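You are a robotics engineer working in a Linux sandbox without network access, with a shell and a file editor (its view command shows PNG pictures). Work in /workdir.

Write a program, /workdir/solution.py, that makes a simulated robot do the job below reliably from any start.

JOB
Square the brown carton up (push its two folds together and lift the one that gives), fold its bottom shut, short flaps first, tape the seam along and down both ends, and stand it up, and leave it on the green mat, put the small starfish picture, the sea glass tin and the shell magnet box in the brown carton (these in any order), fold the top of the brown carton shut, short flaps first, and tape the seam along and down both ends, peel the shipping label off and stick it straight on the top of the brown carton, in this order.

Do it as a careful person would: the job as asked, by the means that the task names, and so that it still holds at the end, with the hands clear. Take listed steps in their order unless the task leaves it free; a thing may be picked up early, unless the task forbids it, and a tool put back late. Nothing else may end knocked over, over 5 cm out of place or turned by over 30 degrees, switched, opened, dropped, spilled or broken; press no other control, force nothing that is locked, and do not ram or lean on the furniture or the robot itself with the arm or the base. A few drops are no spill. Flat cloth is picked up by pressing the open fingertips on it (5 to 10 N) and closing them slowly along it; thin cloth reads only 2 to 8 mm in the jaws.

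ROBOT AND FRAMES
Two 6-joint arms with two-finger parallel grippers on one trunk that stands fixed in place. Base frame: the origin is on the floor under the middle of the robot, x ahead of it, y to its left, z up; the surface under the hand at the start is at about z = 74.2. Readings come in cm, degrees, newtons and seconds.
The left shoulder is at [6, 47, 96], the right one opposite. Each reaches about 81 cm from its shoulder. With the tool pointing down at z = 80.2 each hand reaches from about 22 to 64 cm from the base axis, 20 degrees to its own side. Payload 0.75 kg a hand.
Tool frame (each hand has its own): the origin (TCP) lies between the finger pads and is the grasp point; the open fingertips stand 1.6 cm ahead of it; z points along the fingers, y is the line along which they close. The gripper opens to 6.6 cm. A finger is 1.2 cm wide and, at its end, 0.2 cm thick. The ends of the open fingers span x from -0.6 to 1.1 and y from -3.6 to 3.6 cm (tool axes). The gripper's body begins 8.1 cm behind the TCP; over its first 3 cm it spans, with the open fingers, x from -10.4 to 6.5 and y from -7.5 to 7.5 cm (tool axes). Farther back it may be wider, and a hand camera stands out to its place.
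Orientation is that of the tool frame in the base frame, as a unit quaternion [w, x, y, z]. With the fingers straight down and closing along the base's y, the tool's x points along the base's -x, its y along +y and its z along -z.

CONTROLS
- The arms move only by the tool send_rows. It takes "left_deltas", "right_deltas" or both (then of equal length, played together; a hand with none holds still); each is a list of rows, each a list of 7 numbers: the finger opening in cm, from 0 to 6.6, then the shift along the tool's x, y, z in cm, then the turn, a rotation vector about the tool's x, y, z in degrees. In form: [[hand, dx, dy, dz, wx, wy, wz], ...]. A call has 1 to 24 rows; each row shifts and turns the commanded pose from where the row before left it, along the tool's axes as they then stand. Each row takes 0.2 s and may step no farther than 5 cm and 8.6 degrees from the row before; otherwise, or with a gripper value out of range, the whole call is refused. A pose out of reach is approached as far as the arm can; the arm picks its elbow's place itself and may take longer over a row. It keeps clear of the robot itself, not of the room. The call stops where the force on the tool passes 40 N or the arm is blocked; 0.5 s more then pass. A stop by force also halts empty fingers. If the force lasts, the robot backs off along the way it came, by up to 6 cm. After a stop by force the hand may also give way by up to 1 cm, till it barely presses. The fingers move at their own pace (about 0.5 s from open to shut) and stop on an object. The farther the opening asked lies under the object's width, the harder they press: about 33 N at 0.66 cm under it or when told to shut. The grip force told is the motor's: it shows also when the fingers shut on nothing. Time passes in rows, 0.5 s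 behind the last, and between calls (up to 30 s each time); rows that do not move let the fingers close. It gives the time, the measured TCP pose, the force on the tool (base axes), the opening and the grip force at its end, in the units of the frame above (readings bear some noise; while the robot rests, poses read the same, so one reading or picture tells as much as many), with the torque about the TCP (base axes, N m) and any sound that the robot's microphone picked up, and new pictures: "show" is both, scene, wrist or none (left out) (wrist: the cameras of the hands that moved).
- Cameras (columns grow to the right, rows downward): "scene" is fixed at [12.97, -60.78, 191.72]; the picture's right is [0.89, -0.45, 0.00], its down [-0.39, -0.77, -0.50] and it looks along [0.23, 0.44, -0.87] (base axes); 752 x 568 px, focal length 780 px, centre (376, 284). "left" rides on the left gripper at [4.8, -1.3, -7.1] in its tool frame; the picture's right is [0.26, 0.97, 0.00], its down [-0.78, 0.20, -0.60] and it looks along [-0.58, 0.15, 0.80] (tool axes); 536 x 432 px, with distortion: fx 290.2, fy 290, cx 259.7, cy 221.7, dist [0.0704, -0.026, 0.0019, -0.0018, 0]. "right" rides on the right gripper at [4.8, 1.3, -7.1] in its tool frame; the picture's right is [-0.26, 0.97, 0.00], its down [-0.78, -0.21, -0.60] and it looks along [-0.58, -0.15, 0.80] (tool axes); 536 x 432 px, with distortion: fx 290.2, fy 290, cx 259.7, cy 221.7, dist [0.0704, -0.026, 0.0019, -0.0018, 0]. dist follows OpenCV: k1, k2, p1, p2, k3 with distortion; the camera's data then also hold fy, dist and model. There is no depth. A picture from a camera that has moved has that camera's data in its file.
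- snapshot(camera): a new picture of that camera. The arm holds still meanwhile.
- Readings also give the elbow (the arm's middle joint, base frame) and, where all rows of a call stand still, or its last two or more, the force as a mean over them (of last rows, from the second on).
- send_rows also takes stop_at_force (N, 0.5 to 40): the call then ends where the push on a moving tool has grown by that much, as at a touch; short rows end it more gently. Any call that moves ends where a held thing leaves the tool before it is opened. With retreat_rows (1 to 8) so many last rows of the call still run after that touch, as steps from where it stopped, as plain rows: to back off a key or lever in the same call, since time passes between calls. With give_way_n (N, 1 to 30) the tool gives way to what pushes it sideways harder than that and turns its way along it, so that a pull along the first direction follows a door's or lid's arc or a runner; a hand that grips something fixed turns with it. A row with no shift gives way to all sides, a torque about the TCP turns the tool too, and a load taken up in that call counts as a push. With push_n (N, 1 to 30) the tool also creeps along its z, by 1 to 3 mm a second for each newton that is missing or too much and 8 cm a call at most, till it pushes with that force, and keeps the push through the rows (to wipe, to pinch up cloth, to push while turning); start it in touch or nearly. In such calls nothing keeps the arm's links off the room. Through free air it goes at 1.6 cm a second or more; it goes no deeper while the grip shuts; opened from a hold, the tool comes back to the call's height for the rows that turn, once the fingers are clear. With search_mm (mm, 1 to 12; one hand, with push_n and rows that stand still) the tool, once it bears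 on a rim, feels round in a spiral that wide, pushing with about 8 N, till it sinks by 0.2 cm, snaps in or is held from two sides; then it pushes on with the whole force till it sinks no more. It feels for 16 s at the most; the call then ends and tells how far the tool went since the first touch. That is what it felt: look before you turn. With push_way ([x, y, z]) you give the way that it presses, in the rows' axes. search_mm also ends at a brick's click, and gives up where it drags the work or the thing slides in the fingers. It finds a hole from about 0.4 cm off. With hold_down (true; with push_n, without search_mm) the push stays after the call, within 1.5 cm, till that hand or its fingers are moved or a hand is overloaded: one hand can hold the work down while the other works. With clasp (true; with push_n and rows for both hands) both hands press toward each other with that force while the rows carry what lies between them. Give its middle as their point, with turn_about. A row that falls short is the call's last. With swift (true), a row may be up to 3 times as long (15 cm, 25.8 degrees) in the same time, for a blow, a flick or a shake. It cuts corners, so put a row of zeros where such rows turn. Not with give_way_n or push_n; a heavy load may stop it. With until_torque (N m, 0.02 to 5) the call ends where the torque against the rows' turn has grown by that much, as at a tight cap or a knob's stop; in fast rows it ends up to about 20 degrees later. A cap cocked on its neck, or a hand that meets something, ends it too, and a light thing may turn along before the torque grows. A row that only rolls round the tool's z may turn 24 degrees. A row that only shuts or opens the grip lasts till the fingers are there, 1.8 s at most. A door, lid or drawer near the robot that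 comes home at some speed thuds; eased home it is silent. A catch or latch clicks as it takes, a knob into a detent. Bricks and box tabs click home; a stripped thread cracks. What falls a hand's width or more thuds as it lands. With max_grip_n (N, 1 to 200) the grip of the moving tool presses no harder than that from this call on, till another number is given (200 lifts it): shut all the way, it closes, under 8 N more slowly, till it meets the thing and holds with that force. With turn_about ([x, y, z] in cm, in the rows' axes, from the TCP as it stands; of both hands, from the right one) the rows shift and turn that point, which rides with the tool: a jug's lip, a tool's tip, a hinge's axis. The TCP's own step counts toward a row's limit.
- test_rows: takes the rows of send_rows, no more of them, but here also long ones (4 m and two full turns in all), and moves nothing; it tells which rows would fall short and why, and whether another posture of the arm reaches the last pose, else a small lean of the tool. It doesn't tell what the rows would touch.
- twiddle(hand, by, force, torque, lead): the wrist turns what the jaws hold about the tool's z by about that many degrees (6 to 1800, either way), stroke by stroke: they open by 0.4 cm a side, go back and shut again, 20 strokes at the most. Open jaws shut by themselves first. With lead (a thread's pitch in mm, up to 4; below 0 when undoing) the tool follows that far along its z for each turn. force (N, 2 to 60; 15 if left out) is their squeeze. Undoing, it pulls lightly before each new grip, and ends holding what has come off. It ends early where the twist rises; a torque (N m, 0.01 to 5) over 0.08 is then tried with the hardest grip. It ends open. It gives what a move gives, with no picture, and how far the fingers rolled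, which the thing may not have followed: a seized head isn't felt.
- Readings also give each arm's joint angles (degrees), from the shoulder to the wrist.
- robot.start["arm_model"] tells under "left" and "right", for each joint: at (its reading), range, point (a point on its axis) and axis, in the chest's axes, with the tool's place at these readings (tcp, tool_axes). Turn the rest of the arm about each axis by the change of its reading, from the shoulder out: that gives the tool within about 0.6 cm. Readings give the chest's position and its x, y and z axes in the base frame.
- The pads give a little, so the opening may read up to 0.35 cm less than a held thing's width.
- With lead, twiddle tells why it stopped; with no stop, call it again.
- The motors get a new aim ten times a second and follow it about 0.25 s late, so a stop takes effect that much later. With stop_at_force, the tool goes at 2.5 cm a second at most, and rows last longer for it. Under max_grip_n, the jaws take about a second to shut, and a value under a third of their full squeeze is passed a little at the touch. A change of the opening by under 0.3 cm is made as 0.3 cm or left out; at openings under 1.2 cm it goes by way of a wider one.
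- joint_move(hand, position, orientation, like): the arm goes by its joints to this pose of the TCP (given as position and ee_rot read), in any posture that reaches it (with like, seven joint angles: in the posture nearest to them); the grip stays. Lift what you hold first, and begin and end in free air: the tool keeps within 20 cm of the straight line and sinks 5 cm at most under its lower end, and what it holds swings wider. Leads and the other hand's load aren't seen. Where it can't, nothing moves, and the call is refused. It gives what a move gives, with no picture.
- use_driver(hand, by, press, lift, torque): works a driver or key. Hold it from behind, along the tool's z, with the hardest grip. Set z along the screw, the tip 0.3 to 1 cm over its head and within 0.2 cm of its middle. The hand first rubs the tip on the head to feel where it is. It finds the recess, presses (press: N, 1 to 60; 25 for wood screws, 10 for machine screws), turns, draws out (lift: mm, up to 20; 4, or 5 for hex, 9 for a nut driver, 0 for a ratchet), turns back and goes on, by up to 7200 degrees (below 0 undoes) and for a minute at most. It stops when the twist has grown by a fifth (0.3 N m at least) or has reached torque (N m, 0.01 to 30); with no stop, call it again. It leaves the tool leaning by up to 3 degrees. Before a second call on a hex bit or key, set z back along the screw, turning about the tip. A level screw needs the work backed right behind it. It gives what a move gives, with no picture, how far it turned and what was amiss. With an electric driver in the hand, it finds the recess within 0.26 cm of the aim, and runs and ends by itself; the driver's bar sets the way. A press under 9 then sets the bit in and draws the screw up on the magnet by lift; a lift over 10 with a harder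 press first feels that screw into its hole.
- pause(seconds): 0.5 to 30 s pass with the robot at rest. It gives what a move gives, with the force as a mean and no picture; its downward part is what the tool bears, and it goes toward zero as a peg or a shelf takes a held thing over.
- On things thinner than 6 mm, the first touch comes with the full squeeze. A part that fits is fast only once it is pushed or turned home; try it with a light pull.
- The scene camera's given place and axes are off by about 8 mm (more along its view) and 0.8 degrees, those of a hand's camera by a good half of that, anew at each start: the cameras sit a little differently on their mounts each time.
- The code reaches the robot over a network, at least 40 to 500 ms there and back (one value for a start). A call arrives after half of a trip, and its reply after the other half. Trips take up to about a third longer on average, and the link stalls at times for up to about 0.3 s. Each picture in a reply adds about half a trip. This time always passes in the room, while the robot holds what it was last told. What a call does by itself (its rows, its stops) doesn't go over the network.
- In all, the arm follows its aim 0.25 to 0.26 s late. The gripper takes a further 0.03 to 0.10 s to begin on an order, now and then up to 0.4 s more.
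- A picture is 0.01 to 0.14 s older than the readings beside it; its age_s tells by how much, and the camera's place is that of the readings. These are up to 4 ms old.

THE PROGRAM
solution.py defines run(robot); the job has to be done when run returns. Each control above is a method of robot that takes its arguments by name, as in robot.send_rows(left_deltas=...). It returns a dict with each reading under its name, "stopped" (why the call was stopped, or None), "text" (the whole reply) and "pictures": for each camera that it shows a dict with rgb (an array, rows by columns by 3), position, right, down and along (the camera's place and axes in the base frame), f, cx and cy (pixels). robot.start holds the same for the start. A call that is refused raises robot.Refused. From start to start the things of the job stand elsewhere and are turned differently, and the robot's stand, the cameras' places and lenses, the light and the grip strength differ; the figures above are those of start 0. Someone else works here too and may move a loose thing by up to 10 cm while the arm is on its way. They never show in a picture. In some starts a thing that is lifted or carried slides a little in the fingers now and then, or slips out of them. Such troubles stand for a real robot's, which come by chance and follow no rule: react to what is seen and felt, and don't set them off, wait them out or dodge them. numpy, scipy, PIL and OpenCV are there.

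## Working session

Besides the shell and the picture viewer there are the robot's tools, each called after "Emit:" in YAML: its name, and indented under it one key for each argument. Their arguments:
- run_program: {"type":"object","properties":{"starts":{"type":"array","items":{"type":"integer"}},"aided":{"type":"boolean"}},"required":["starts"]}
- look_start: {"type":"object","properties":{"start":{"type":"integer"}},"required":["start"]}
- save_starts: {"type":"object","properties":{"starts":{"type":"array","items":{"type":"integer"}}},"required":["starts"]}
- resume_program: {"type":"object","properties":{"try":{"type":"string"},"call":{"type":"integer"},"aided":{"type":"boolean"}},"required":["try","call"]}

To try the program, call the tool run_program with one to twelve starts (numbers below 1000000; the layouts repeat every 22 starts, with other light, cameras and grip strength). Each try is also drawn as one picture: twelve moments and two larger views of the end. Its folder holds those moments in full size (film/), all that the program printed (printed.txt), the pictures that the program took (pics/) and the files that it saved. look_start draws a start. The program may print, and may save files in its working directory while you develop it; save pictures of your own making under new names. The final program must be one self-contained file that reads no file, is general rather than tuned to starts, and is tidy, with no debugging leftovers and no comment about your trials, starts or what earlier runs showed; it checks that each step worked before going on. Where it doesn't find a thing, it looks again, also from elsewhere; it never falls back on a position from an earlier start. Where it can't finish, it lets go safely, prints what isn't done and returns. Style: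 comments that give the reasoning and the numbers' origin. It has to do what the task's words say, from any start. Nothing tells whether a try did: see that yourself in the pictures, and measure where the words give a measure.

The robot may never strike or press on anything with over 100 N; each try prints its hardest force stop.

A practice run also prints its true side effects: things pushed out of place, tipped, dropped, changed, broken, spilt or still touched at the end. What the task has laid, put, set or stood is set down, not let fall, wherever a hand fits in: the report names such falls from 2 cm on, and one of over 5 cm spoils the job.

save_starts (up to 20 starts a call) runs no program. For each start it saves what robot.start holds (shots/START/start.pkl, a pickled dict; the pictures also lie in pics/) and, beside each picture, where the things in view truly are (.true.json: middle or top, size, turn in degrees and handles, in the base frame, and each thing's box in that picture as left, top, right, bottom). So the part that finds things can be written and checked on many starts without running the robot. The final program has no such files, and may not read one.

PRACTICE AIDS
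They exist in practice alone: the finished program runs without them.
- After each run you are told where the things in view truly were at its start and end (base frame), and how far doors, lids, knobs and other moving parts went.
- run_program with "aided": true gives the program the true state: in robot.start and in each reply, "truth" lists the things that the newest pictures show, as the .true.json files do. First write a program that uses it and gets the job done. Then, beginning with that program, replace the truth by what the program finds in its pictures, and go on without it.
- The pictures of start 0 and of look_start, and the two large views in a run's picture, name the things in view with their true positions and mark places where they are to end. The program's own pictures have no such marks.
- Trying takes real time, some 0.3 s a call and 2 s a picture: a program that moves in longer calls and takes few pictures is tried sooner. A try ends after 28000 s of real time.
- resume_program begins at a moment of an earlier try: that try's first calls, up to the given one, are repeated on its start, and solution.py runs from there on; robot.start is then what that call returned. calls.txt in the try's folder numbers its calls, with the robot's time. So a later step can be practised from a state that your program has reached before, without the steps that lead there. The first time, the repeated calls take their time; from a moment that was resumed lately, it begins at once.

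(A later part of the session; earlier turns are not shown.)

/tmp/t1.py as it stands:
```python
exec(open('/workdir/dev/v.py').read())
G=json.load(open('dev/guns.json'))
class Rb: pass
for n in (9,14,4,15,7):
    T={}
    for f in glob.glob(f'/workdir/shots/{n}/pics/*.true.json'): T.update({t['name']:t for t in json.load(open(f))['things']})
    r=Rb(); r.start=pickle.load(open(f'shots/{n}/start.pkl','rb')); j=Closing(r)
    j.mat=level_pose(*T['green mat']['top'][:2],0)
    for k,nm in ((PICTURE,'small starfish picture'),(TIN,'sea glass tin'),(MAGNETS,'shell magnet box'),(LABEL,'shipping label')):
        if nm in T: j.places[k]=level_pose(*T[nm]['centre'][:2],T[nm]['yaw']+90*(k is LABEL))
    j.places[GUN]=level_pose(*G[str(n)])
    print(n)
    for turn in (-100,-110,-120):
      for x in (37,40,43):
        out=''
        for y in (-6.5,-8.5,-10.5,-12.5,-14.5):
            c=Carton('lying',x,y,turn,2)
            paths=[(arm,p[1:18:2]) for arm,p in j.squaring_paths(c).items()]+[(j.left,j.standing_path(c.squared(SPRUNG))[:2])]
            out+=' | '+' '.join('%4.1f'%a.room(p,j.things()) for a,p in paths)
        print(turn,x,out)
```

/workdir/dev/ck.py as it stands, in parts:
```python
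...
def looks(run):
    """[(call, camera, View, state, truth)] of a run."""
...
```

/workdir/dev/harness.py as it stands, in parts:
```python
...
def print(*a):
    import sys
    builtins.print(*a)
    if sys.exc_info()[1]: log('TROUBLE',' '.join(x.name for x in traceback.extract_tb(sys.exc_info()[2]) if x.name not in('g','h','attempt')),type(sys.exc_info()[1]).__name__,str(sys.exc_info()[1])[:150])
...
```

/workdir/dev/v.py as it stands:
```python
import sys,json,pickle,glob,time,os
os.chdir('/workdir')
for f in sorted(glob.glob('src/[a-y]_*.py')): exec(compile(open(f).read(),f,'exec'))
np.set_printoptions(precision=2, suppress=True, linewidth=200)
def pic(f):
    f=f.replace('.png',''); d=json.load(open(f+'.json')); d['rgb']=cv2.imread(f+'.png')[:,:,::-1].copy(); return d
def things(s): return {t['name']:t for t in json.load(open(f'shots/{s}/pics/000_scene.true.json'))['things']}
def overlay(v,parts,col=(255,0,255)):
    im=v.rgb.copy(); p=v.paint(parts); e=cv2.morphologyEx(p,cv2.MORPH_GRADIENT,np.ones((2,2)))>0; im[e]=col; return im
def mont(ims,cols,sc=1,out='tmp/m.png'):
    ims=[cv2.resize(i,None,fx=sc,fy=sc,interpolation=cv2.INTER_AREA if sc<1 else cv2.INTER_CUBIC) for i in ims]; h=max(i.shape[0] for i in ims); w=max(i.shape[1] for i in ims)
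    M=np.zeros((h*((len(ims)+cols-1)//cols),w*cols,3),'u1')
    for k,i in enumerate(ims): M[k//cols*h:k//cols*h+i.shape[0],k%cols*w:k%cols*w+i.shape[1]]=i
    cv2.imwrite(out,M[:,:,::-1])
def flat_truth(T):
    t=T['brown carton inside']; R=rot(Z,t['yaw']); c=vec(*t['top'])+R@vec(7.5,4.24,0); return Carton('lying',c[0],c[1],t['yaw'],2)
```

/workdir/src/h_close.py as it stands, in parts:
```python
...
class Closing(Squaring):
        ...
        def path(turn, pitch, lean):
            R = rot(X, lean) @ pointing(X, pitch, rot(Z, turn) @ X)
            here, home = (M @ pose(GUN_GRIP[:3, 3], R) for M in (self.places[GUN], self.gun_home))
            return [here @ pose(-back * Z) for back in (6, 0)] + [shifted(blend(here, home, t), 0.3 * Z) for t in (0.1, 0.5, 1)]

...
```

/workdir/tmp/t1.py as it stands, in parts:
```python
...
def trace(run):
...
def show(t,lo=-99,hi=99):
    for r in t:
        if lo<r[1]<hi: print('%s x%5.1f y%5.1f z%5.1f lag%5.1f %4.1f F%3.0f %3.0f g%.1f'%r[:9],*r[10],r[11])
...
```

```bash
cd /workdir && cat src/c_view.py; cat dev/y1.py dev/harness.py dev/f.sh dev/sum.sh dev/ck.py; ls runs | tail -15
```

```text
# ----------------------------------------------------------------------------
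# Pictures: colour maps, and the fit of a painted model to them.
# ----------------------------------------------------------------------------
def ramp(value, low, high):
    return np.clip((value - low) / (high - low), 0, 1)


def tones(log):
    """Log colour as brightness, at half weight because shadows change it, and two ratios that they do not."""
    return log.mean(-1) / 2, log[..., 0] - log[..., 1], log[..., 2] - log[..., 1]


class View:
    """A picture, straightened to that of a pinhole camera, and the camera's pose."""

    def __init__(self, picture):
        f = picture["f"]
        self.K = np.array([[f, 0, picture["cx"]], [0, picture.get("fy", f), picture["cy"]], [0, 0, 1]])
        self.rgb = cv2.undistort(np.ascontiguousarray(picture["rgb"]), self.K, vec(*picture.get("dist", [0] * 5)))
        self.pose = pose(picture["position"], axes(picture["along"], x=vec(*picture["right"])))
        self.clear = cv2.erode(np.float32(self.rgb.max(2) > 0), np.ones((7, 7)), borderValue=0)
        log = np.log(cv2.GaussianBlur(self.rgb.astype(np.float32), (0, 0), 0.7) + 8)
        self.shade, self.redness, self.blueness = _, red, blue = tones(log)
        # The cameras' colour casts move the ratios by under 0.1.
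        self.card = ramp(red - blue, 0.2, 0.4)  # carton 0.55, tape 1.0, table and paper under 0.2
        self.paper = 1 - self.card
        self.orange = ramp(red - blue, 0.7, 0.9)
        self.blue = ramp(blue - red, 0.3, 0.5) * ramp(blue, 0.1, 0.18)  # the gun's hub and handle
        green = ramp(-red - blue, 0.2, 0.45) * ramp(-blue, 0.02, 0.07)
        self.green = cv2.morphologyEx(green, cv2.MORPH_CLOSE, np.ones((5, 5)))  # across the mat's grid lines
        self.mat = np.maximum(self.green, self.card / 2)  # under the carton there may or may not be mat

    def hide(self, shapes):
        """Leave out what these parts of the robot may cover, except where it has a thing's colour."""
        coloured = np.maximum.reduce([self.card, self.green, self.blue]) > 0.5
        self.clear *= (self.paint([(corners, 1) for corners in shapes]) == 0) | coloured

    def pixels(self, points):
        c = place(inv(self.pose), points) @ self.K.T
        return c[..., :2] / np.maximum(c[..., 2:], 0.1)

    def at_level(self, pixels, z):
        pixels = np.asarray(pixels, float)
        rays = np.concatenate([pixels, np.ones_like(pixels[..., :1])], -1) @ (self.pose[:3, :3] @ inv(self.K)).T
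        return self.pose[:3, 3] + rays * (z - self.pose[2, 3]) / np.minimum(rays[..., 2:], -1e-3)

    def sample(self, image, points, border=cv2.BORDER_CONSTANT):
        uv = self.pixels(points).astype(np.float32).reshape(-1, points.shape[-2], 2)
        out = cv2.remap(image, uv[..., 0], uv[..., 1], cv2.INTER_LINEAR, borderMode=border)
        return out.reshape(points.shape[:-1] + image.shape[2:])

    def outline(self, corners):
        """The convex outline in pixels of a set of corners, without what lies behind the camera."""
        depth = (corners - self.pose[:3, 3]) @ self.pose[:3, 2] - 3
        if depth.min() < 0:
            i, k = np.nonzero((depth[:, None] > 0) & (depth < 0))
            cuts = corners[i] + (corners[k] - corners[i]) * (depth[i] / (depth[i] - depth[k]))[:, None]
            corners = np.vstack([corners[depth > 0], cuts])
        return cv2.convexHull(self.pixels(corners).astype(np.float32))[:, 0] if len(corners) else np.zeros((1, 2))

    def paint(self, parts, corner=(0, 0), size=None, scale=1.0):
        """The number of the last of the parts, (corners, number), that covers each pixel of a window."""
        image = np.zeros(size or self.clear.shape, np.uint8)
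        for corners, number in parts:
            points = (self.outline(corners) + 0.5 - corner) * scale - 0.5
            cv2.fillPoly(image, [np.round(points * 16).astype(np.int32)], number, shift=4)
        return image

    def search(self, kind, centre, reach, turns, cell, hidden=False):
        """Correlate a thing's pattern with the picture seen from above: the best (x, y, turn) and its score."""
        image = np.dstack([getattr(self, name) for name in kind.maps])
        shown = (self.clear > 0) & np.logical_not(hidden)
        image = np.where(shown[..., None], image, np.median(image[shown], 0)).astype(np.float32)
        pattern, corner = kind.pattern(cell)
        spare, best = int(reach / cell), (None, -np.inf)
        xs, ys = (corner[k] + cell * np.arange(-spare, pattern.shape[1 - k] + spare) for k in (0, 1))
        spots = np.stack(np.meshgrid(xs, ys, [kind.level]), -1)[:, :, 0]
        for turn in turns:
            M = level_pose(*centre[:2], turn)
            seen = cv2.GaussianBlur(self.sample(image, place(M, spots), cv2.BORDER_REPLICATE), (0, 0), 0.2 / cell)
            gain = cv2.matchTemplate(seen, pattern, cv2.TM_CCOEFF) / ((pattern - pattern.mean((0, 1))) ** 2).sum()
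            likeness = cv2.matchTemplate(seen, pattern, cv2.TM_CCOEFF_NORMED) ** 2 + 1e-6
            score = 2 * gain * likeness / (likeness + gain ** 2)  # 1 only for the same pattern at the same contrast
            row, column = np.unravel_index(score.argmax(), score.shape)
            if score.max() > best[1]:
                best = vec(*place(M, cell * vec(column - spare, row - spare, 0))[:2], turn), score.max()
        return best

    def find(self, kind, centre, reach, hidden):
        """The pose of a thing within reach of centre, or None if it is not there or not fully in the picture."""
        rough, _ = self.search(kind, centre, reach, kind.turns, 0.4, hidden)
        fine, self.score = self.search(kind, rough, 1.2, rough[2] + np.arange(-7, 7.1, 1), 0.1, hidden)
        corners = np.vstack([corners for corners, _ in kind.at(level_pose(*fine))])
        if self.score < 0.6 or self.sample(self.clear, corners[None]).mean() < 0.7:
            return None
        return level_pose(*fine)

    def match(self, maps, parts_of, start, spread, levels=(8, 4, 2, 1)):
        """Fit the numbers of a model, known to about spread, so that its parts 1, 2... cover maps 1, 2...

        Gauss-Newton on blurred pictures, from coarse to fine.  Returns the numbers and the share of
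        the model's visible area that agrees with the picture.
        """
        p, spread, shape = vec(*start), vec(*spread), np.array(self.clear.shape[::-1])

        def corners(p):
            return np.clip(self.pixels(np.vstack([c for c, _ in parts_of(p)])), -shape, 2 * shape)

        for level in levels:
            at = corners(p)
            low = np.clip(at.min(0) - 5 * level - 3, 0, shape - 8).astype(int)
            size = np.maximum((np.minimum(at.max(0) + 5 * level + 3, shape) - low) // level, 1).astype(int)
            window = np.s_[low[1]:low[1] + size[1] * level, low[0]:low[0] + size[0] * level]

            def shrink(image):
                return cv2.GaussianBlur(cv2.resize(image, tuple(size), interpolation=cv2.INTER_AREA), (0, 0), 1)

            def painted(p):
                image = self.paint(parts_of(p), low, (3 * size[1], 3 * size[0]), 3 / level)
                return np.array([shrink(np.float32(image == k + 1)) for k in range(len(maps))])

            care = shrink(self.clear[window])
            seen = np.array([shrink((m * self.clear)[window]) for m in maps]) / np.maximum(care, 0.05)
            nudges = [d / 100 for d in np.diag(spread)]
            nudges = [d * min(100, level / max(norm(corners(p + d) - at, axis=1).mean(), 1e-6)) / 2 for d in nudges]
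            for _ in range(8):
                model = painted(p)
                slopes = np.array([((painted(p + d) - painted(p - d)) * care).ravel() / (2 * d.sum()) for d in nudges])
                weight = 0.5 * level ** 2  # at full size this trusts each 15 px of outline to 0.7 px
                step = np.linalg.solve(weight * slopes @ slopes.T + np.diag(spread ** -2),
                                       weight * slopes @ ((seen - model) * care).ravel() + (start - p) / spread ** 2)
                p = p + step
                if (np.abs(step) < 0.2 * np.sum(nudges, 0)).all():
                    break
        self.misfit = float((np.abs(seen - model) * care).sum() * level ** 2)
        return p, float((np.minimum(seen, model) * care).sum() / max((model * care).sum(), 20))


def which(robot):
    for n in range(20):
        s=pickle.load(open('/workdir/shots/%d/start.pkl'%n,'rb'))
        if norm(np.subtract(s['left_position']+s['right_position'],robot.start['left_position']+robot.start['right_position']))<0.3 and np.abs(s['pictures']['scene']['position']-np.array(robot.start['pictures']['scene']['position'])).max()<0.02: return n
def once(cls,name,g,count=1,when=lambda *a:True):
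    f=getattr(cls,name); left=[count]
    def h(s,*a,**k):
        r=f(s,*a,**k)
        if left[0] and when(s,*a): left[0]-=1; log('INJECT after',name); g(s,*a)
        return r
    setattr(cls,name,h)
def drop(j,arm,w): j.set_grip(w,arm); j.set_grip(0,arm)
def fail(j,*a): raise Trouble('injected')
def run(robot):
    n=which(robot) if not CK else None
    j=begin(robot,Job,CK); j.exp=getattr(j,'exp',EXP.get(n,'')); log('start',n,j.exp)
    if 'G' in j.exp: once(Closing,'take_gun',lambda j:drop(j,j.right,3.2),1); once(Closing,'take_gun',lambda j:drop(j,j.right,2.6),1,lambda j:j.carton.stance=='on bottom')
    if 'I' in j.exp:
        for k in ITEMS: once(Loading,'pick_up',lambda j,k:drop(j,j.left,6),1,lambda j,a,k=k:a is k)
    if 'J' in j.exp:
        f=Closing.crease; Closing.crease=lambda s,p,w,m:f(s,p,w,128 if m>140 and s.carton.stance=='on flaps' and max(s.carton.flaps[:2])<30 else m)
    if 'F' in j.exp:
        once(Closing,'pinch_and_bend',fail); once(Closing,'gun_sits_well',fail); once(Loading,'pick_up',fail)
        once(Mover,'feel',fail,1,lambda j,arm,way,r:j.carton.stance=='on bottom' and way@j.carton.rim[:3,0]>0)
    names='start survey square stand calib fold turn spread load fold2 peel lay smooth clear'.split()
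    steps(j,[(n,f) for n,(_,f) in zip(names,j.steps())],UNTIL)
EXP={}
CK=None; UNTIL=None; INSPECT=False
# ======================= DEV HARNESS =======================
import pickle, time, traceback, glob
np.set_printoptions(precision=1, suppress=True, linewidth=200)
import builtins
def log(*a):
    with open('log.txt','a') as f: builtins.print(*a,file=f)
def print(*a):
    import sys
    builtins.print(*a)
    if sys.exc_info()[1]: log('TROUBLE',' '.join(x.name for x in traceback.extract_tb(sys.exc_info()[2]) if x.name not in('g','h','attempt')),type(sys.exc_info()[1]).__name__,str(sys.exc_info()[1])[:150])
class Spy:
    def __init__(s,robot,n=0):
        s._r=robot; s.start=robot.start; s.Refused=robot.Refused; s.n=n; s.tr={}; s.job=None; s.rd=np.eye(4); s.quiet=False; s.last=None; s.seen(robot.start)
    def seen(s,o):
        s.fresh={t['name'].replace('brown carton ',''):dict(t) for t in o.get('truth',[])}
        j=s.job
        if j and j.sightings and 'green mat' in s.tr and j.mat is not None and hasattr(j,'calibrated'):
            T=j.mat@inv(level_pose(*s.tr['green mat']['top'][:2],0))
            for n,t in s.fresh.items():
                if n!='green mat':
                    for k in('centre','top','handles'):
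                        if k in t and np.size(t[k]) and not isinstance(t[k][0],dict): t[k]=np.round(place(T,t[k]),1).tolist()
                    if 'yaw' in t: t['yaw']+=heading(T[:,0])
        s.tr.update(s.fresh)
    def line(s):
        m='    T '+' '.join(''.join(w[0] for w in n.split()[:2])+':%.0f'%t['now'] for n,t in sorted(s.fresh.items()) if 'now' in t and abs(t['now'])>1.5 and n not in('right wall','back wall'))
        c=s.fresh.get('brown carton')
        if c: m+=' C%s y%.0f t%.0f'%(c['centre'],c['yaw'],c['tilt'])
        g=s.fresh.get('blue tape gun'); j=s.job
        if g and j and j.right.weight and g.get('handles'):
            G=inv(j.gun_grip@inv(s.rd)); h=g['handles'][0]; h=h['at'] if isinstance(h,dict) else h
            a,b=place(inv(G),vec(*g['centre']))-(0,0,76.9),place(inv(G),vec(*h))-(0,0,76.9); d=a-b
            m+=' G[%.1f %.1f %.1f] tw%.0f,%.0f'%(*a,heading(d)-heading((9.38,1.66)),heading((d[0],d[2])))
        if m!=s.last: log(m)
        s.last=m
    def __getattr__(s,name):
        def call(**kw):
            if name=='send_rows' and SHOW and not s.quiet and 'show' not in kw: kw['show']=SHOW
            o=getattr(s._r,name)(**kw); s.n+=1; s.seen(o)
            for l in o['text'].split('\n'):
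                if l and not l.startswith(('left_','right_','chest','time','left joints','right joints','taken','stopped','stops so far')): log(s.n,'!!',l[:200])
            if o.get('stopped'): log(s.n,'STOP',o['stopped'][:130])
            if name=='send_rows' and not s.quiet:
                out=''
                for a in s.job.arms:
                    if a.name+'_deltas' in kw:
                        r=a.fk(np.delete(o[a.name+'_joint angles'],2)+a.zero); p=place(r,a.point); s.rd=r if a.name=='right' else s.rd
                        out+=' %s%s e%s F%s g%.2g'%(a.name[0],np.round(p,1),np.round(p-place(a.aim,a.point),1),np.round(o[a.name+'_wrist_force']).astype(int),o[a.name+'_gripper_width'])
                log(s.n,out)
                if s.fresh: s.line()
            return o
        return call
SHOW=None
KINDS={k.name:k for k in list(globals().values()) if isinstance(k,Kind)}
def flat(v):
    if isinstance(v,Kind): return '__kind:'+v.name
    if isinstance(v,dict): return {flat(k):flat(x) for k,x in v.items()}
    if isinstance(v,(list,tuple,set)): return type(v)(flat(x) for x in v)
    if hasattr(v,'__dict__') and type(v).__name__ in globals(): return {'__cls':type(v).__name__,'__id':id(v),**flat(v.__dict__)}
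    return v
def unflat(v,seen):
    if isinstance(v,str) and v.startswith('__kind:'): return KINDS[v[7:]]
    if isinstance(v,dict) and '__cls' in v:
        if v['__id'] not in seen:
            o=seen[v['__id']]=object.__new__(globals()[v['__cls']]); o.__dict__.update({k:unflat(x,seen) for k,x in v.items() if not k.startswith('__')})
        return seen[v['__id']]
    if isinstance(v,dict): return {unflat(k,seen):unflat(x,seen) for k,x in v.items()}
    if isinstance(v,(list,tuple,set)): return type(v)(unflat(x,seen) for x in v)
    return v
def key(o): return 'ck_%s.pkl'%'_'.join('%.1f'%x for x in (*o['left_position'],*o['right_position']))
def state(j): return flat({k:v for k,v in j.__dict__.items() if k not in('robot','reply')})
def ckpt(j,name):
    pickle.dump((j.robot.n,j.reply['time_s'],name,j.robot.tr,state(j)),open('ck_%d.pkl'%j.robot.n,'wb')); log('==',name,'call',j.robot.n,'t %.0f'%j.reply['time_s'])
def begin(robot,cls,ck=None):
    spy=Spy(robot)
    if 'scene' not in spy.start.get('pictures',{}): spy.start={**spy.start,'pictures':pickle.load(open('/workdir/shots/0/start.pkl','rb'))['pictures']}
    j=cls(spy); spy.job=j; j.at=None
    if ck:
        best=None
        for f in glob.glob('/workdir/runs/%s/ck_%d.pkl'%ck if isinstance(ck,tuple) else '/workdir/runs/%s_*/ck_*.pkl'%ck):
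            c=pickle.load(open(f,'rb')); d=c[4]; e=np.abs(d['left']['motors']-j.left.motors).sum()+np.abs(d['right']['motors']-j.right.motors).sum()+abs(c[1]-robot.start['time_s'])
            if best is None or e<best[0]: best=e,f,c
        spy.n,_,name,t,d=best[2]; spy.tr={**t,**spy.tr}; j.__dict__.update(unflat(d,{})); j.at=name; j.scene_as_told=d.get('scene_as_told',j.scene); log('resumed',best[1],name,'%.1f'%best[0])
        for a in j.arms: a.__dict__.update({**Arm(a.name).__dict__,**a.__dict__})
    return j
def snap(j,c='scene'): j.robot.snapshot(camera=c); j.robot.line()
def hush(f):
    def g(s,*a,**k):
        q=s.robot.quiet; s.robot.quiet=True
        try: return f(s,*a,**k)
        finally: s.robot.quiet=q
    return g
for _n in ('travel','settle'): setattr(Mover,_n,hush(getattr(Mover,_n)))
def after(cls,name,g):
    f=getattr(cls,name)
    def h(s,*a,**k):
        t=time.process_time()
        try: r=f(s,*a,**k)
        except Trouble as e: log('  ',name,'raised',e); raise
        g(s,r,time.process_time()-t,*a,**k); return r
    setattr(cls,name,h)
def true_carton(j):
    t=j.robot.tr; c=t.get('brown carton'); i=t.get('inside')
    if not i: return ''
    s=t['left wall']['now'] if 'left wall' in t else 0
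    if j.carton.stance=='lying':
        p=vec(*c['centre'])+rot(Z,c['yaw'])@X*7.5*cos(s) if 'brown carton' in j.robot.fresh else vec(*i['top'])+rot(Z,i['yaw'])@vec(7.5*cos(s),4.24,0)
    else: p=vec(*c['centre'])+rot(Z,c['yaw']+(s if j.carton.stance=='on flaps' else -s))@X*7.6
    k=j.carton; return 'err [%.1f %.1f] turn %.1f skew %.0f'%(k.x-p[0],k.y-p[1],wrap(k.turn-(c or i)['yaw'],180),k.skew-s)+('' if 'brown carton' in j.robot.fresh else ' (stale)')
def show_carton(j,*a,**k):
    c=j.carton; log('   carton [%.1f %.1f] turn %.1f skew %.0f'%(c.x,c.y,c.turn,c.skew),np.round(c.flaps),true_carton(j),'agree %.2f'%MATCH[-1][0],'misfit %.0f'%MATCH[-1][1],'cpu %.1f'%a[1]); j.robot.line()
MATCH=[]
after(View,'match',lambda s,r,t,*a,**k: MATCH.append((r[1],s.misfit)))
after(Sight,'find_carton',show_carton); after(Sight,'find_mat',show_carton)
def _cal(j,r,t,*a):
    j.calibrated=1
    m=j.robot.tr.get('green mat'); log('   calib',[sum(s[0] is a for s in j.sightings) for a in j.arms],'mat',j.mat[:2,3]-(m['top'][:2] if m else 0),'%.1f'%heading(j.mat[:,0]),j.left.zero,j.right.zero); show_carton(j,r,t)
after(Sight,'calibrate',_cal)
TRUE={'starfish picture':'small starfish picture','tape gun':'blue tape gun'}
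def _spot(j,M,t,view,kind,*a):
    T=j.robot.tr.get(TRUE.get(kind.name,kind.name))
    if M is None: log('   spot',kind.name,'none %.2f'%view.score)
    else: log('   spot',kind.name,'%.2f'%view.score,M[:2,3],'%.0f'%heading(M[:,0]),*(['err',M[:2,3]-T['centre'][:2],'%.0f'%wrap(heading(M[:,0])-T['yaw']-90*(kind is LABEL))] if T else []))
after(Sight,'spot',_spot)
def _look(j,v,t,arm=None):
    with open('looks.pkl','ab') as f: pickle.dump((j.robot.n,arm.name if arm else 'scene',v.pose,np.packbits(v.clear>0),flat({k:x for k,x in j.__dict__.items() if k in('mat','carton','places','held')}),[(a.read,a.width,a.q_read) for a in j.arms],j.robot.fresh),f)
after(Sight,'look',_look)
def _gun(j,r,t,*a):
    log('   in hand',r[0],'agree %.2f'%r[1]); j.robot.rd=j.right.read; j.robot.last=None; j.robot.line()
after(Closing,'fit_gun',_gun)
after(Sight,'is_still_there',lambda j,r,t,arm,kind: log('   still there',kind.name,r))
def _search(v,r,t,kind,*a):
    if kind.name=='label': log('   label on top',r[0],'%.2f'%r[1])
after(View,'search',_search)
after(Loading,'floor_covered',lambda j,r,t: log('   covered %.0f'%r))
after(Closing,'end_is_bare',lambda j,r,t,arm: log('   bare',arm.name,r))
after(Job,'back_off',lambda j,r,t: log('   backed off',j.robot.n))
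def _tape(s,f=Closing.tape_up): log('== tape%s call'%('2'*(s.carton.stance=='on bottom')),s.robot.n,'t %.0f'%s.reply['time_s']); return f(s)
Closing.tape_up=_tape
def steps(j,todo,until=None):
    names=[n for n,_ in todo]
    try:
        for n,f in todo[names.index(j.at) if j.at else 0:]:
            ckpt(j,n)
            if n==until: break
            if not j.attempt(n,f): log('GAVE UP',n); break
        else: ckpt(j,'end')
    except Exception: log(''.join(traceback.format_exc().splitlines(True)[-7:]))
f () 
{ 
    W=170 dev/lg2.sh $1 start | awk -v a=$2 -v b=$3 '{n=$1+0; if(n>0)c=n; if(c>=a&&c<=b)print}' | sed 's/ [a-z][a-z]:[-0-9]*//g' | cut -c1-170
}
#!/bin/bash
# one or two lines per start of a batch
cd /workdir/runs; for r in $(ls -d $1_* | sort -t t -k3 -n); do echo "## ${r#*start} $(grep -h '^==' $r/log.txt | tail -1 | cut -c4-) | $(grep -h 'STOP\|thud\|INJECT\|GAVE\|bare.*True' $r/log.txt | sed 's/STOP stopped in row//; s/; the commanded.*//; s/!! heard://; s/the held thing left the tool/LEFT/; s/ hand)//' | cut -c1-60 | tr '\n' ';' | cut -c1-300)"; grep -h TROUBLE $r/log.txt | cut -c9-200; grep -q 'File "' $r/log.txt && { grep 'File "' $r/log.txt | sed 's/.*, in //' | tr '\n' ' '; grep -v '^$' $r/log.txt | tail -1 | cut -c1-200; }; done
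exec(open('/workdir/dev/v.py').read())
exec(open('/workdir/dev/harness.py').read())
def load(run,call=None):
    f=sorted(glob.glob(f'/workdir/runs/{run}*/ck_{call or "*"}.pkl'),key=lambda s:int(s.split('_')[-1][:-4]))[-1]
    c=pickle.load(open(f,'rb')); cls=[v for v in globals().values() if isinstance(v,type) and issubclass(v,Mover)]; j=object.__new__(max(cls,key=lambda c:len(c.__mro__))); j.__dict__.update(unflat(c[4],{})); j.tr=c[3]; return j
def layout(n):
    j=load('053',321); j.robot=None; T={}
    for f in glob.glob(f'/workdir/shots/{n}/pics/*.true.json'): T.update({t['name']:t for t in json.load(open(f))['things']})
    for a in j.arms: a.adjust(np.zeros(16))
    j.mat=level_pose(*T['green mat']['top'][:2],0); j.places={GUN:level_pose(*json.load(open('/workdir/dev/guns.json'))[str(n)])}
    for k in ITEMS+(LABEL,):
        t=T.get(TRUE.get(k.name,k.name))
        if t: j.places[k]=level_pose(*t['centre'][:2],t['yaw']+90*(k is LABEL))
    return j
def looks(run):
    """[(call, camera, View, state, truth)] of a run."""
    d=glob.glob(f'/workdir/runs/{run}')[0]; out=[]; f=open(d+'/looks.pkl','rb'); cnt={}
    files={c:sorted(glob.glob(d+f'/pics/*_{c}.png'),key=lambda s:int(os.path.basename(s).split('_')[0])) for c in('scene','left','right')}
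    for c in files: files[c]=[x for x in files[c] if not os.path.basename(x).startswith('000_')]
    while True:
        try: n,cam,P,clear,st,arms,tr=pickle.load(f)
        except EOFError: break
        k=cnt[cam]=cnt.get(cam,-1)+1
        def make(fn=files[cam][k],P=P,clear=clear):
            v=View(pic(fn)); v.pose=P; v.clear=np.unpackbits(clear)[:v.clear.size].reshape(v.clear.shape).astype(np.float32); v.file=fn; return v
        out.append((n,cam,make,unflat(st,{}),tr))
    return out
def at(run,step):
    for f in glob.glob(f'/workdir/runs/{run}/ck_*'):
        if pickle.load(open(f,'rb'))[2]==step: return load(run,f.split('_')[-1][:-4])
print=builtins.print
076_start32
076_start8
077_start28
078_start26
078_start27
078_start29
078_start30
078_start33
078_start34
078_start37
078_start38
078_start40
078_start50
078_start53
078_start54
```

```bash
cd /workdir && cat tmp/t1.py; python3 tmp/t1.py 078_start26 078_start27 2>&1 | cut -c1-400 | head -80
```

```text
import re,sys,glob,numpy as np
def trace(run):
    L=open(f'runs/{run}/log.txt').read().split('\n'); out=[]; cur=None; c=None; heard={}
    for i,l in enumerate(L):
        m=re.match(r'(\d+) !! heard: (.*)',l)
        if m: heard[m[1]]=m[2]
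        m=re.match(r'\s+carton \[(.*?) (.*?)\] turn (\S+).*err \[(\S+) (\S+)\] turn (\S+)',l)
        if m: x,y,t,ex,ey,et=map(float,m.groups()); c=(x-ex,y-ey,np.radians(t-et),et)
        if 'in hand' in l:
            if ' 1. ]' in l: cur=None
            elif cur is None: cur=[]; out.append(cur)
            else: cur=None
        m=re.match(r'(\d+) .*r\[(.*?)\] e\[(.*?)\] F\[(.*?)\] g(\S+)',l)
        if m and cur is not None and c:
            p,e,F=(np.array(m[k].split(),float) for k in(2,3,4)); u=np.array([np.cos(c[2]),np.sin(c[2])]); v=np.array([-u[1],u[0]])
            g=re.search(r'G\[(.*?)\] tw(\S+),(\S+)',L[i+1]); z0=91.4 if cur and cur[0][3]>3 and cur[0][9]>92 or not cur and p[2]>92 else 84.0
            cur.append((m[1],(p[:2]-c[:2])@u,(p[:2]-c[:2])@v,p[2]-z0,e[:2]@u,e[2],F[:2]@u,F[2],float(m[5]),p[2],(g[2],g[3]) if g else '',heard.get(m[1],''),c[3]))
    return out
def show(t,lo=-99,hi=99):
    for r in t:
        if lo<r[1]<hi: print('%s x%5.1f y%5.1f z%5.1f lag%5.1f %4.1f F%3.0f %3.0f g%.1f'%r[:9],*r[10],r[11])
if __name__=='__main__':
  for run in sys.argv[1:]:
    for t in trace(run)[:2]:
        print('#',run); show([r for r in t if r[3]>0.5 and r[3]<3.2],0,13)
# 078_start26
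291 x 11.7 y  0.2 z  0.8 lag -0.6  0.3 F  2  -7 g2.3 7 -6 rip
292 x 11.5 y  0.3 z  2.4 lag -0.7  0.5 F  2  -7 g2.3 7 -6 
293 x  9.7 y  0.5 z  2.1 lag -0.7  0.1 F  2  -5 g2.2 3 -5 
294 x  9.8 y  0.4 z  1.6 lag -0.1  0.2 F  4   2 g2.2 1 -4 
295 x  9.3 y  0.5 z  1.6 lag  2.0  0.2 F 10   6 g2.2 2 -4 
# 078_start26
685 x 12.3 y  0.1 z  0.8 lag -0.6  0.3 F  3  -8 g2.3 5 -7 
686 x 12.0 y  0.1 z  2.2 lag -0.9  0.2 F  3  -7 g2.3 6 -6 
687 x 10.0 y  0.1 z  2.3 lag -0.9  0.4 F  3  -6 g2.2 2 -6 
688 x 10.3 y  0.2 z  1.9 lag -0.2  0.6 F  4   4 g2.2 0 -5 
689 x  9.8 y  0.3 z  2.0 lag  1.9  0.6 F 12   7 g2.2 2 -5 
# 078_start27
285 x 11.4 y  0.4 z  2.3 lag -0.8  0.2 F  2  -7 g2.2 3 -5 
286 x  9.8 y  0.4 z  1.9 lag -0.6 -0.1 F  3  -4 g2.2 3 -4 
287 x 10.0 y  0.4 z  1.5 lag -0.0  0.1 F  5   3 g2.2 1 -5 
288 x  9.3 y  0.5 z  1.5 lag  1.9  0.1 F 10   5 g2.2 2 -5 
# 078_start27
428 x 11.2 y  0.4 z  2.4 lag -0.8  0.2 F  0  -7 g2.2 3 -4 
429 x  9.7 y  0.7 z  1.9 lag -0.4 -0.1 F  3  -4 g2.2 2 -3 
430 x  9.5 y  0.4 z  1.4 lag -0.2  0.0 F  4   3 g2.2 1 -3 rip
431 x  7.6 y  0.4 z  1.5 lag  0.4  0.1 F  4   2 g2.2 2 -2 rip
```

```bash
cd /workdir && dev/sum.sh 078; cat tmp/r8.py
```

```text
## 26 tape2 call 910 t 1790 | 451  4 (left: LEFT;   bare right True;   bare right True;929  9 (right: LEFT;982  thud, thud;982  7 (right: LEFT;1081  thud;1081  9 (right: LEFT;GAVE UP fold2;
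close_end Trouble the tape does not reach down both ends
close_end Trouble the tape does not reach down both ends
close_end _tape tape_up take_gun bring_gun_home survey Trouble the tape gun was not found
## 27 end call 996 t 2013 |    bare right True;
close_end Trouble the tape does not reach down both ends
## 29 tape call 240 t 537 | GAVE UP fold;
close_end _tape tape_up tape_seam find_wall Trouble the roller did not meet the carton
close_end fold_shut fold_long_flaps reach_for_carton approach travel Trouble the path is out of the left arm's range
close_end fold_shut fold_long_flaps reach_for_carton approach travel Trouble the path is out of the left arm's range
## 30 tape call 395 t 850 | 346 STOP stopped (right: the arm was blocked;GAVE UP fold;
close_end _tape tape_up tape_seam roll Trouble the roller has caught
close_end _tape tape_up Trouble the tape could not be got to stick
close_end fold_shut fold_long_flaps reach_for_carton approach travel Trouble the path is out of the right arm's range
## 33 end call 1011 t 2155 |    bare left True;
close_end Trouble the tape does not reach down both ends
## 34 end call 808 t 1711 | 
## 37 tape call 928 t 1631 | GAVE UP fold;
close_end _tape tape_up tape_seam roll Trouble the roller has caught
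close_end _tape tape_up Trouble the tape could not be got to stick
close_end _tape tape_up tape_seam roll Trouble the roller has caught
## 38 end call 832 t 1762 | 511  4 (left: LEFT;
## 40 tape2 call 618 t 1355 | GAVE UP fold2;
close_end _tape tape_up tape_seam roll Trouble the roller has caught
close_end fold_shut fold_long_flaps reach_for_carton approach travel Trouble the path is out of the right arm's range
close_end fold_shut fold_long_flaps reach_for_carton approach travel Trouble the path is out of the right arm's range
## 50 end call 835 t 1654 | 
## 53 load call 441 t 931 | GAVE UP load;
load put_in pick_up reach_for Trouble the starfish picture could not be made out from close by
load put_in pick_up reach_for Trouble the starfish picture could not be made out from close by
load put_in pick_up reach_for Trouble the starfish picture could not be made out from close by
## 54 end call 827 t 1788 | 
exec(open('/workdir/dev/v.py').read())
np.set_printoptions(precision=1)
D=pickle.load(open('tmp/gunD.pkl','rb'))
def mk(d):
    K=d[6]; v=View(dict(f=K[0,0],fy=K[1,1],cx=K[0,2],cy=K[1,2],rgb=d[5],position=(0,0,0),along=(0,0,1),right=(1,0,0))); v.pose=d[7]; v.clear=d[8]; return v
def fit(d,start,spread,maps=lambda v:[ramp(v.blueness-v.redness,0.1,0.25),v.card],model=GUN_ROLL,levels=(16,8,4),gih=gun_in_hand):
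    v=mk(d); return v.match(maps(v),lambda p:[(place(d[9]@gih(p[:3],p[3]),c),n) for c,n in model],start,spread,levels)
def ev(name,show=False,lim=None,**k):
    E=[];R=[]; cnt={}
    for d in D:
        cnt[d[0]]=cnt.get(d[0],0)+1
        if cnt[d[0]]>6: continue
        if d[2]: seat=fit(d,(0,0,0,4),(.5,.2,.5,.001),**k)[0][:3]; r=d[3]
        else:
            f,a=fit(d,(*seat,8),(.001,.001,.001,15),**k); E.append((f[3]-d[3],f[3]-4-(d[3]-r),d[3]-r))
            if show: print(d[0],d[1],'ref %.1f true %.1f est %.1f agree %.2f'%(r,d[3],f[3],a),seat,d[4])
    E=np.array(E); print(name,'abs mean %.1f sd %.1f max %.1f | rel mean %.1f sd %.1f max %.1f'%(E[:,0].mean(),E[:,0].std(),np.abs(E[:,0]).max(),E[:,1].mean(),E[:,1].std(),np.abs(E[:,1]).max()))
if __name__=='__main__': ev('base',True)
```

```bash
cd /workdir && cat > tmp/t2.py <<'E'
import sys; sys.path.insert(0,'tmp')
from t1 import *
for run in sys.argv[1:]:
    for t in trace(run)[:1]:
        print('#',run); show(t)
E
python3 tmp/t2.py 078_start34 078_start30 | cut -c1-90; grep -n "in hand" -A1 runs/078_start34/log.txt | sed 's/ [a-z][a-z]:[-0-9]*//g' | cut -c1-150
```

```text
# 078_start34
274 x 16.9 y -0.3 z  4.2 lag -0.2  0.2 F -2  -4 g2.2 0 -1 
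277 x 15.1 y  0.3 z -3.7 lag  0.1  0.5 F  1  -4 g2.2 1 -1 
281 x 14.5 y  0.4 z -4.4 lag  0.3 -0.2 F  2  -6 g2.2 1 -1 
282 x 14.2 y  0.4 z -4.4 lag  0.4 -0.2 F  2  -7 g2.2 1 -1 
283 x 13.8 y  0.5 z -4.4 lag  0.4 -0.2 F  3  -6 g2.2 1 -1 
284 x 13.3 y  0.5 z -4.5 lag  0.3 -0.3 F  2  -7 g2.2 1 -2 
285 x 13.0 y  0.5 z -4.4 lag  0.3 -0.2 F  3  -7 g2.2 0 -2 
286 x 12.6 y  0.5 z -4.4 lag  0.2 -0.2 F  3  -7 g2.2 1 -2 
287 x 12.5 y  0.4 z -4.5 lag  0.5 -0.3 F  3  -6 g2.2 1 -2 
288 x 12.4 y  0.5 z -4.5 lag  0.8 -0.3 F  4  -5 g2.2 1 -1 
289 x 12.4 y  0.2 z -4.5 lag  0.1 -0.3 F  6  -5 g2.2 1 -2 rip
290 x 12.1 y  0.4 z -3.3 lag -0.1 -0.1 F  4  -7 g2.2 3 -2 
291 x 12.2 y  0.4 z -0.1 lag -0.0  0.2 F  6  -7 g2.2 3 -2 rip
292 x 11.7 y  0.5 z  1.5 lag -0.6  1.0 F  1  -6 g2.2 3 -2 
293 x 11.5 y  0.5 z  2.6 lag -0.5  0.7 F  2  -6 g2.2 3 -3 
294 x  9.7 y  0.5 z  2.3 lag -0.6  0.3 F  2  -5 g2.2 2 -2 
295 x  9.5 y  0.3 z  1.5 lag -0.2  0.1 F  3   0 g2.2 1 -3 rip
296 x  8.0 y  0.4 z  1.5 lag  0.7  0.2 F  5   2 g2.2 1 -2 rip
297 x -0.5 y  0.4 z  1.4 lag -0.6 -0.0 F  1  -1 g2.2 0 -2 rip, rip, rip
298 x -0.3 y  0.3 z  1.3 lag -0.4 -0.1 F -0  -1 g2.2 1 -2 
306 x -6.5 y  0.6 z  1.3 lag -0.2  0.3 F  2   2 g2.2 -0 -2 rip, rip, rip
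307 x-11.0 y  0.5 z  1.3 lag -0.6  0.1 F  2   1 g2.2 1 -2 rip, rip
308 x-11.8 y  0.4 z  0.8 lag -1.0 -0.5 F  1   0 g2.2 0 -2 
309 x-12.6 y  0.4 z -0.1 lag -0.4 -0.9 F  3  -3 g2.2 0 -2 
310 x-13.6 y  0.6 z -0.6 lag  0.1 -0.0 F  3  -4 g2.2 -0 -2 
311 x-12.8 y  0.6 z -1.1 lag  0.1 -0.5 F -4  -6 g2.2 1 -2 
312 x-12.6 y  0.6 z -1.2 lag -0.1 -0.6 F -4  -5 g2.2 0 -2 
313 x-12.6 y  0.6 z -1.1 lag -0.4 -0.5 F -6  -5 g2.2 0 -2 
314 x-12.5 y  0.6 z -1.1 lag -0.7 -0.5 F -7  -5 g2.2 -0 -1 
315 x-12.3 y  0.6 z -1.0 lag  0.4 -0.2 F -3  -4 g2.2 -1 -1 rip
316 x-12.1 y  0.7 z -4.9 lag  0.5 -0.2 F -4  -1 g2.2 -1 -0 rip
317 x-13.6 y  0.8 z -5.2 lag  0.1 -0.4 F -2  -6 g2.2 -2 -1 
318 x-19.0 y  1.1 z -5.0 lag  0.2 -0.5 F -1  -7 g2.2 -1 -0 
319 x-21.5 y  1.2 z -4.2 lag  0.1 -0.3 F -3  -6 g2.2 -1 -1 snap
321 x-16.5 y  1.1 z  6.8 lag  0.2 -0.2 F -2  -4 g2.2 -1 -2 
# 078_start30
321 x 16.9 y  0.2 z  4.4 lag  0.0  0.4 F -2  -4 g2.2 0 -5 
324 x 14.9 y  0.6 z -3.5 lag  0.1  0.7 F  1  -2 g2.2 -0 -5 
326 x 13.9 y  0.3 z -4.6 lag -0.1 -0.4 F  3  -5 g2.2 0 -6 
327 x 13.5 y  0.4 z -4.5 lag -0.1 -0.3 F  2  -6 g2.2 0 -5 
328 x 13.2 y  0.3 z -4.7 lag -0.1 -0.5 F  3  -7 g2.2 -0 -6 
329 x 12.8 y  0.3 z -4.8 lag -0.1 -0.6 F  3  -6 g2.2 -0 -5 
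330 x 12.4 y  0.3 z -4.8 lag -0.1 -0.6 F  2  -6 g2.2 0 -5 
331 x 12.4 y  0.3 z -4.9 lag  0.2 -0.7 F  3  -7 g2.2 0 -5 
332 x 12.3 y  0.3 z -5.0 lag  0.5 -0.8 F  5  -6 g2.2 0 -6 
333 x 12.0 y  0.1 z -4.9 lag -0.4 -0.7 F  6  -6 g2.2 3 -6 
334 x 11.4 y  0.2 z -3.6 lag -1.0 -0.4 F  3  -6 g2.3 6 -6 
335 x 11.6 y  0.4 z -0.5 lag -0.8 -0.2 F  2  -7 g2.3 7 -5 
336 x 13.3 y  0.2 z -4.5 lag -0.1 -0.3 F  1  -4 g2.3 6 -6 
337 x 11.3 y  0.2 z -4.6 lag -1.1 -0.4 F  5  -6 g2.3 6 -6 
338 x 11.0 y  0.1 z -3.6 lag -1.3 -0.4 F  2  -8 g2.4 7 -6 
339 x 11.3 y  0.2 z -0.5 lag -1.0 -0.2 F  3  -8 g2.4 9 -5 rip
340 x 11.4 y  0.2 z  0.6 lag -1.0  0.1 F  1  -7 g2.4 8 -5 
341 x 11.3 y  0.4 z  2.0 lag -0.8  0.1 F  1  -6 g2.4 8 -6 
342 x 10.2 y  0.4 z  2.0 lag -0.2 -0.0 F  4  -4 g2.3 5 -4 
343 x 10.6 y  0.3 z  1.3 lag  0.7 -0.1 F  7   6 g2.2 4 -4 rip
344 x  9.5 y  0.5 z  1.6 lag  2.1  0.2 F 11   6 g2.3 7 -4 
345 x  3.5 y  0.6 z  2.2 lag  3.6  0.8 F 11  10 g3.1 24 -6 
350 x  7.1 y  0.5 z  7.0 lag -0.1 -1.3 F  1  -7 g2.2 -1 -5 
355 x 43.8 y -7.4 z-14.6 lag  0.0  0.6 F -2   0 g2.2 -0 -0 
356 x 28.2 y-16.6 z-16.1 lag -0.2  0.3 F -1   2 g5.0 
357 x 29.0 y-17.8 z -9.6 lag -0.3 -0.1 F -1  -2 g5.0 
381 x  0.1 y -5.0 z  0.4 lag  0.2 -0.1 F -1  -1 g0.0 
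382 x  0.3 y -1.7 z  0.6 lag  0.4 -0.4 F -1  -2 g0.0 
383 x  0.4 y -1.6 z  0.6 lag  0.5 -0.3 F  1  -1 g0.0 
384 x  0.4 y -1.6 z  0.3 lag  0.4 -0.2 F  0   5 g0.0 
385 x  0.3 y -1.5 z  0.4 lag  0.5 -0.1 F  1   6 g0.0 
395 x  0.1 y -4.6 z  5.5 lag  0.1 -0.0 F -0  -1 g0.0 
403 x 38.8 y-14.8 z-10.6 lag -0.1 -0.1 F -3   0 g5.0 
405 x 39.1 y-14.2 z-10.8 lag  0.2  0.2 F  1   0 g5.0 
406 x 38.9 y-14.3 z-11.3 lag  0.1  0.2 F -0   2 g5.0 
407 x 38.9 y-14.2 z-12.0 lag  0.1  0.1 F  1   1 g5.0 
408 x 38.9 y-14.2 z-12.6 lag  0.1 -0.0 F  0   2 g5.0 
409 x 38.8 y-14.0 z-13.1 lag  0.1  0.0 F  0   2 g5.0 
410 x 38.7 y-14.0 z-13.7 lag  0.1 -0.0 F  0   2 g5.0 
411 x 38.6 y-14.0 z-14.3 lag  0.1 -0.1 F  1   1 g5.0 
412 x 38.5 y-13.9 z-15.0 lag  0.0 -0.2 F  0   1 g5.0 
413 x 38.5 y-13.8 z-15.4 lag  0.1 -0.1 F  1   3 g5.0 
414 x 38.3 y-13.8 z-16.0 lag  0.0 -0.2 F -1   2 g5.0 
415 x 38.2 y-13.7 z-16.5 lag  0.0 -0.1 F  0   2 g5.0 
416 x 38.2 y-13.7 z-16.5 lag  0.0 -0.1 F  0   9 g2.3 
417 x 56.3 y -6.5 z-14.9 lag  0.3  0.1 F -3  -3 g2.2 0 -5 
142:   in hand [0.3 0.2 0.2 1. ] agree 0.97
143-    T C[35.8, -12.2, 86.6] y-49 t90 G[-0.1 0.2 -0.0] tw1,-3
--
146:   in hand [0.3 0.2 0.2 1.1] agree 0.96
147-    T C[35.8, -12.2, 86.6] y-49 t90 G[-0.2 -0.0 0.4] tw1,2
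--
243:   in hand [0.3 0.2 0.3 1.1] agree 0.95
244-    T C[36.1, -12.1, 86.6] y-48 t90 G[-0.0 -0.1 0.1] tw-0,-2
--
471:   in hand [0.3 0.1 0.2 1. ] agree 0.98
472-    T C[47.8, -2.0, 79.2] y-48 t90 G[-0.0 0.2 -0.1] tw1,-2
--
475:   in hand [0.3 0.1 0.2 0.8] agree 0.96
476-    T C[47.8, -2.0, 79.2] y-48 t90 G[-0.1 -0.0 0.2] tw0,3
--
568:   in hand [0.3 0.1 0.2 0.9] agree 0.95
569-    T C[47.8, -2.0, 79.2] y-48 t90 G[-0.0 -0.0 -0.1] tw-0,-1
```

```bash
cd /workdir && cat dev/v.py | head -40; cat > tmp/a1.py <<'E'
exec(open('/workdir/dev/ck.py').read())
L=looks('078_start34')
sel=[l for l in L if 255<l[0]<330]
for l in sel: print(l[0],l[1],l[2]().file)
E
python3 tmp/a1.py
```

```text
import sys,json,pickle,glob,time,os
os.chdir('/workdir')
for f in sorted(glob.glob('src/[a-y]_*.py')): exec(compile(open(f).read(),f,'exec'))
np.set_printoptions(precision=2, suppress=True, linewidth=200)
def pic(f):
    f=f.replace('.png',''); d=json.load(open(f+'.json')); d['rgb']=cv2.imread(f+'.png')[:,:,::-1].copy(); return d
def things(s): return {t['name']:t for t in json.load(open(f'shots/{s}/pics/000_scene.true.json'))['things']}
def overlay(v,parts,col=(255,0,255)):
    im=v.rgb.copy(); p=v.paint(parts); e=cv2.morphologyEx(p,cv2.MORPH_GRADIENT,np.ones((2,2)))>0; im[e]=col; return im
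def mont(ims,cols,sc=1,out='tmp/m.png'):
    ims=[cv2.resize(i,None,fx=sc,fy=sc,interpolation=cv2.INTER_AREA if sc<1 else cv2.INTER_CUBIC) for i in ims]; h=max(i.shape[0] for i in ims); w=max(i.shape[1] for i in ims)
    M=np.zeros((h*((len(ims)+cols-1)//cols),w*cols,3),'u1')
    for k,i in enumerate(ims): M[k//cols*h:k//cols*h+i.shape[0],k%cols*w:k%cols*w+i.shape[1]]=i
    cv2.imwrite(out,M[:,:,::-1])
def flat_truth(T):
    t=T['brown carton inside']; R=rot(Z,t['yaw']); c=vec(*t['top'])+R@vec(7.5,4.24,0); return Carton('lying',c[0],c[1],t['yaw'],2)
262 right /workdir/runs/078_start34/pics/302_right.png
273 right /workdir/runs/078_start34/pics/314_right.png
276 scene /workdir/runs/078_start34/pics/317_scene.png
305 scene /workdir/runs/078_start34/pics/347_scene.png
324 right /workdir/runs/078_start34/pics/367_right.png
```

```bash
cd /workdir && cat > tmp/a1.py <<'E'
exec(open('/workdir/dev/v.py').read())
fs=['302_right','314_right','317_scene','347_scene']
ims=[pic('runs/078_start34/pics/'+f)['rgb'] for f in fs]
mont(ims,2,1)
E
python3 tmp/a1.py
```

```text
(no output)
```

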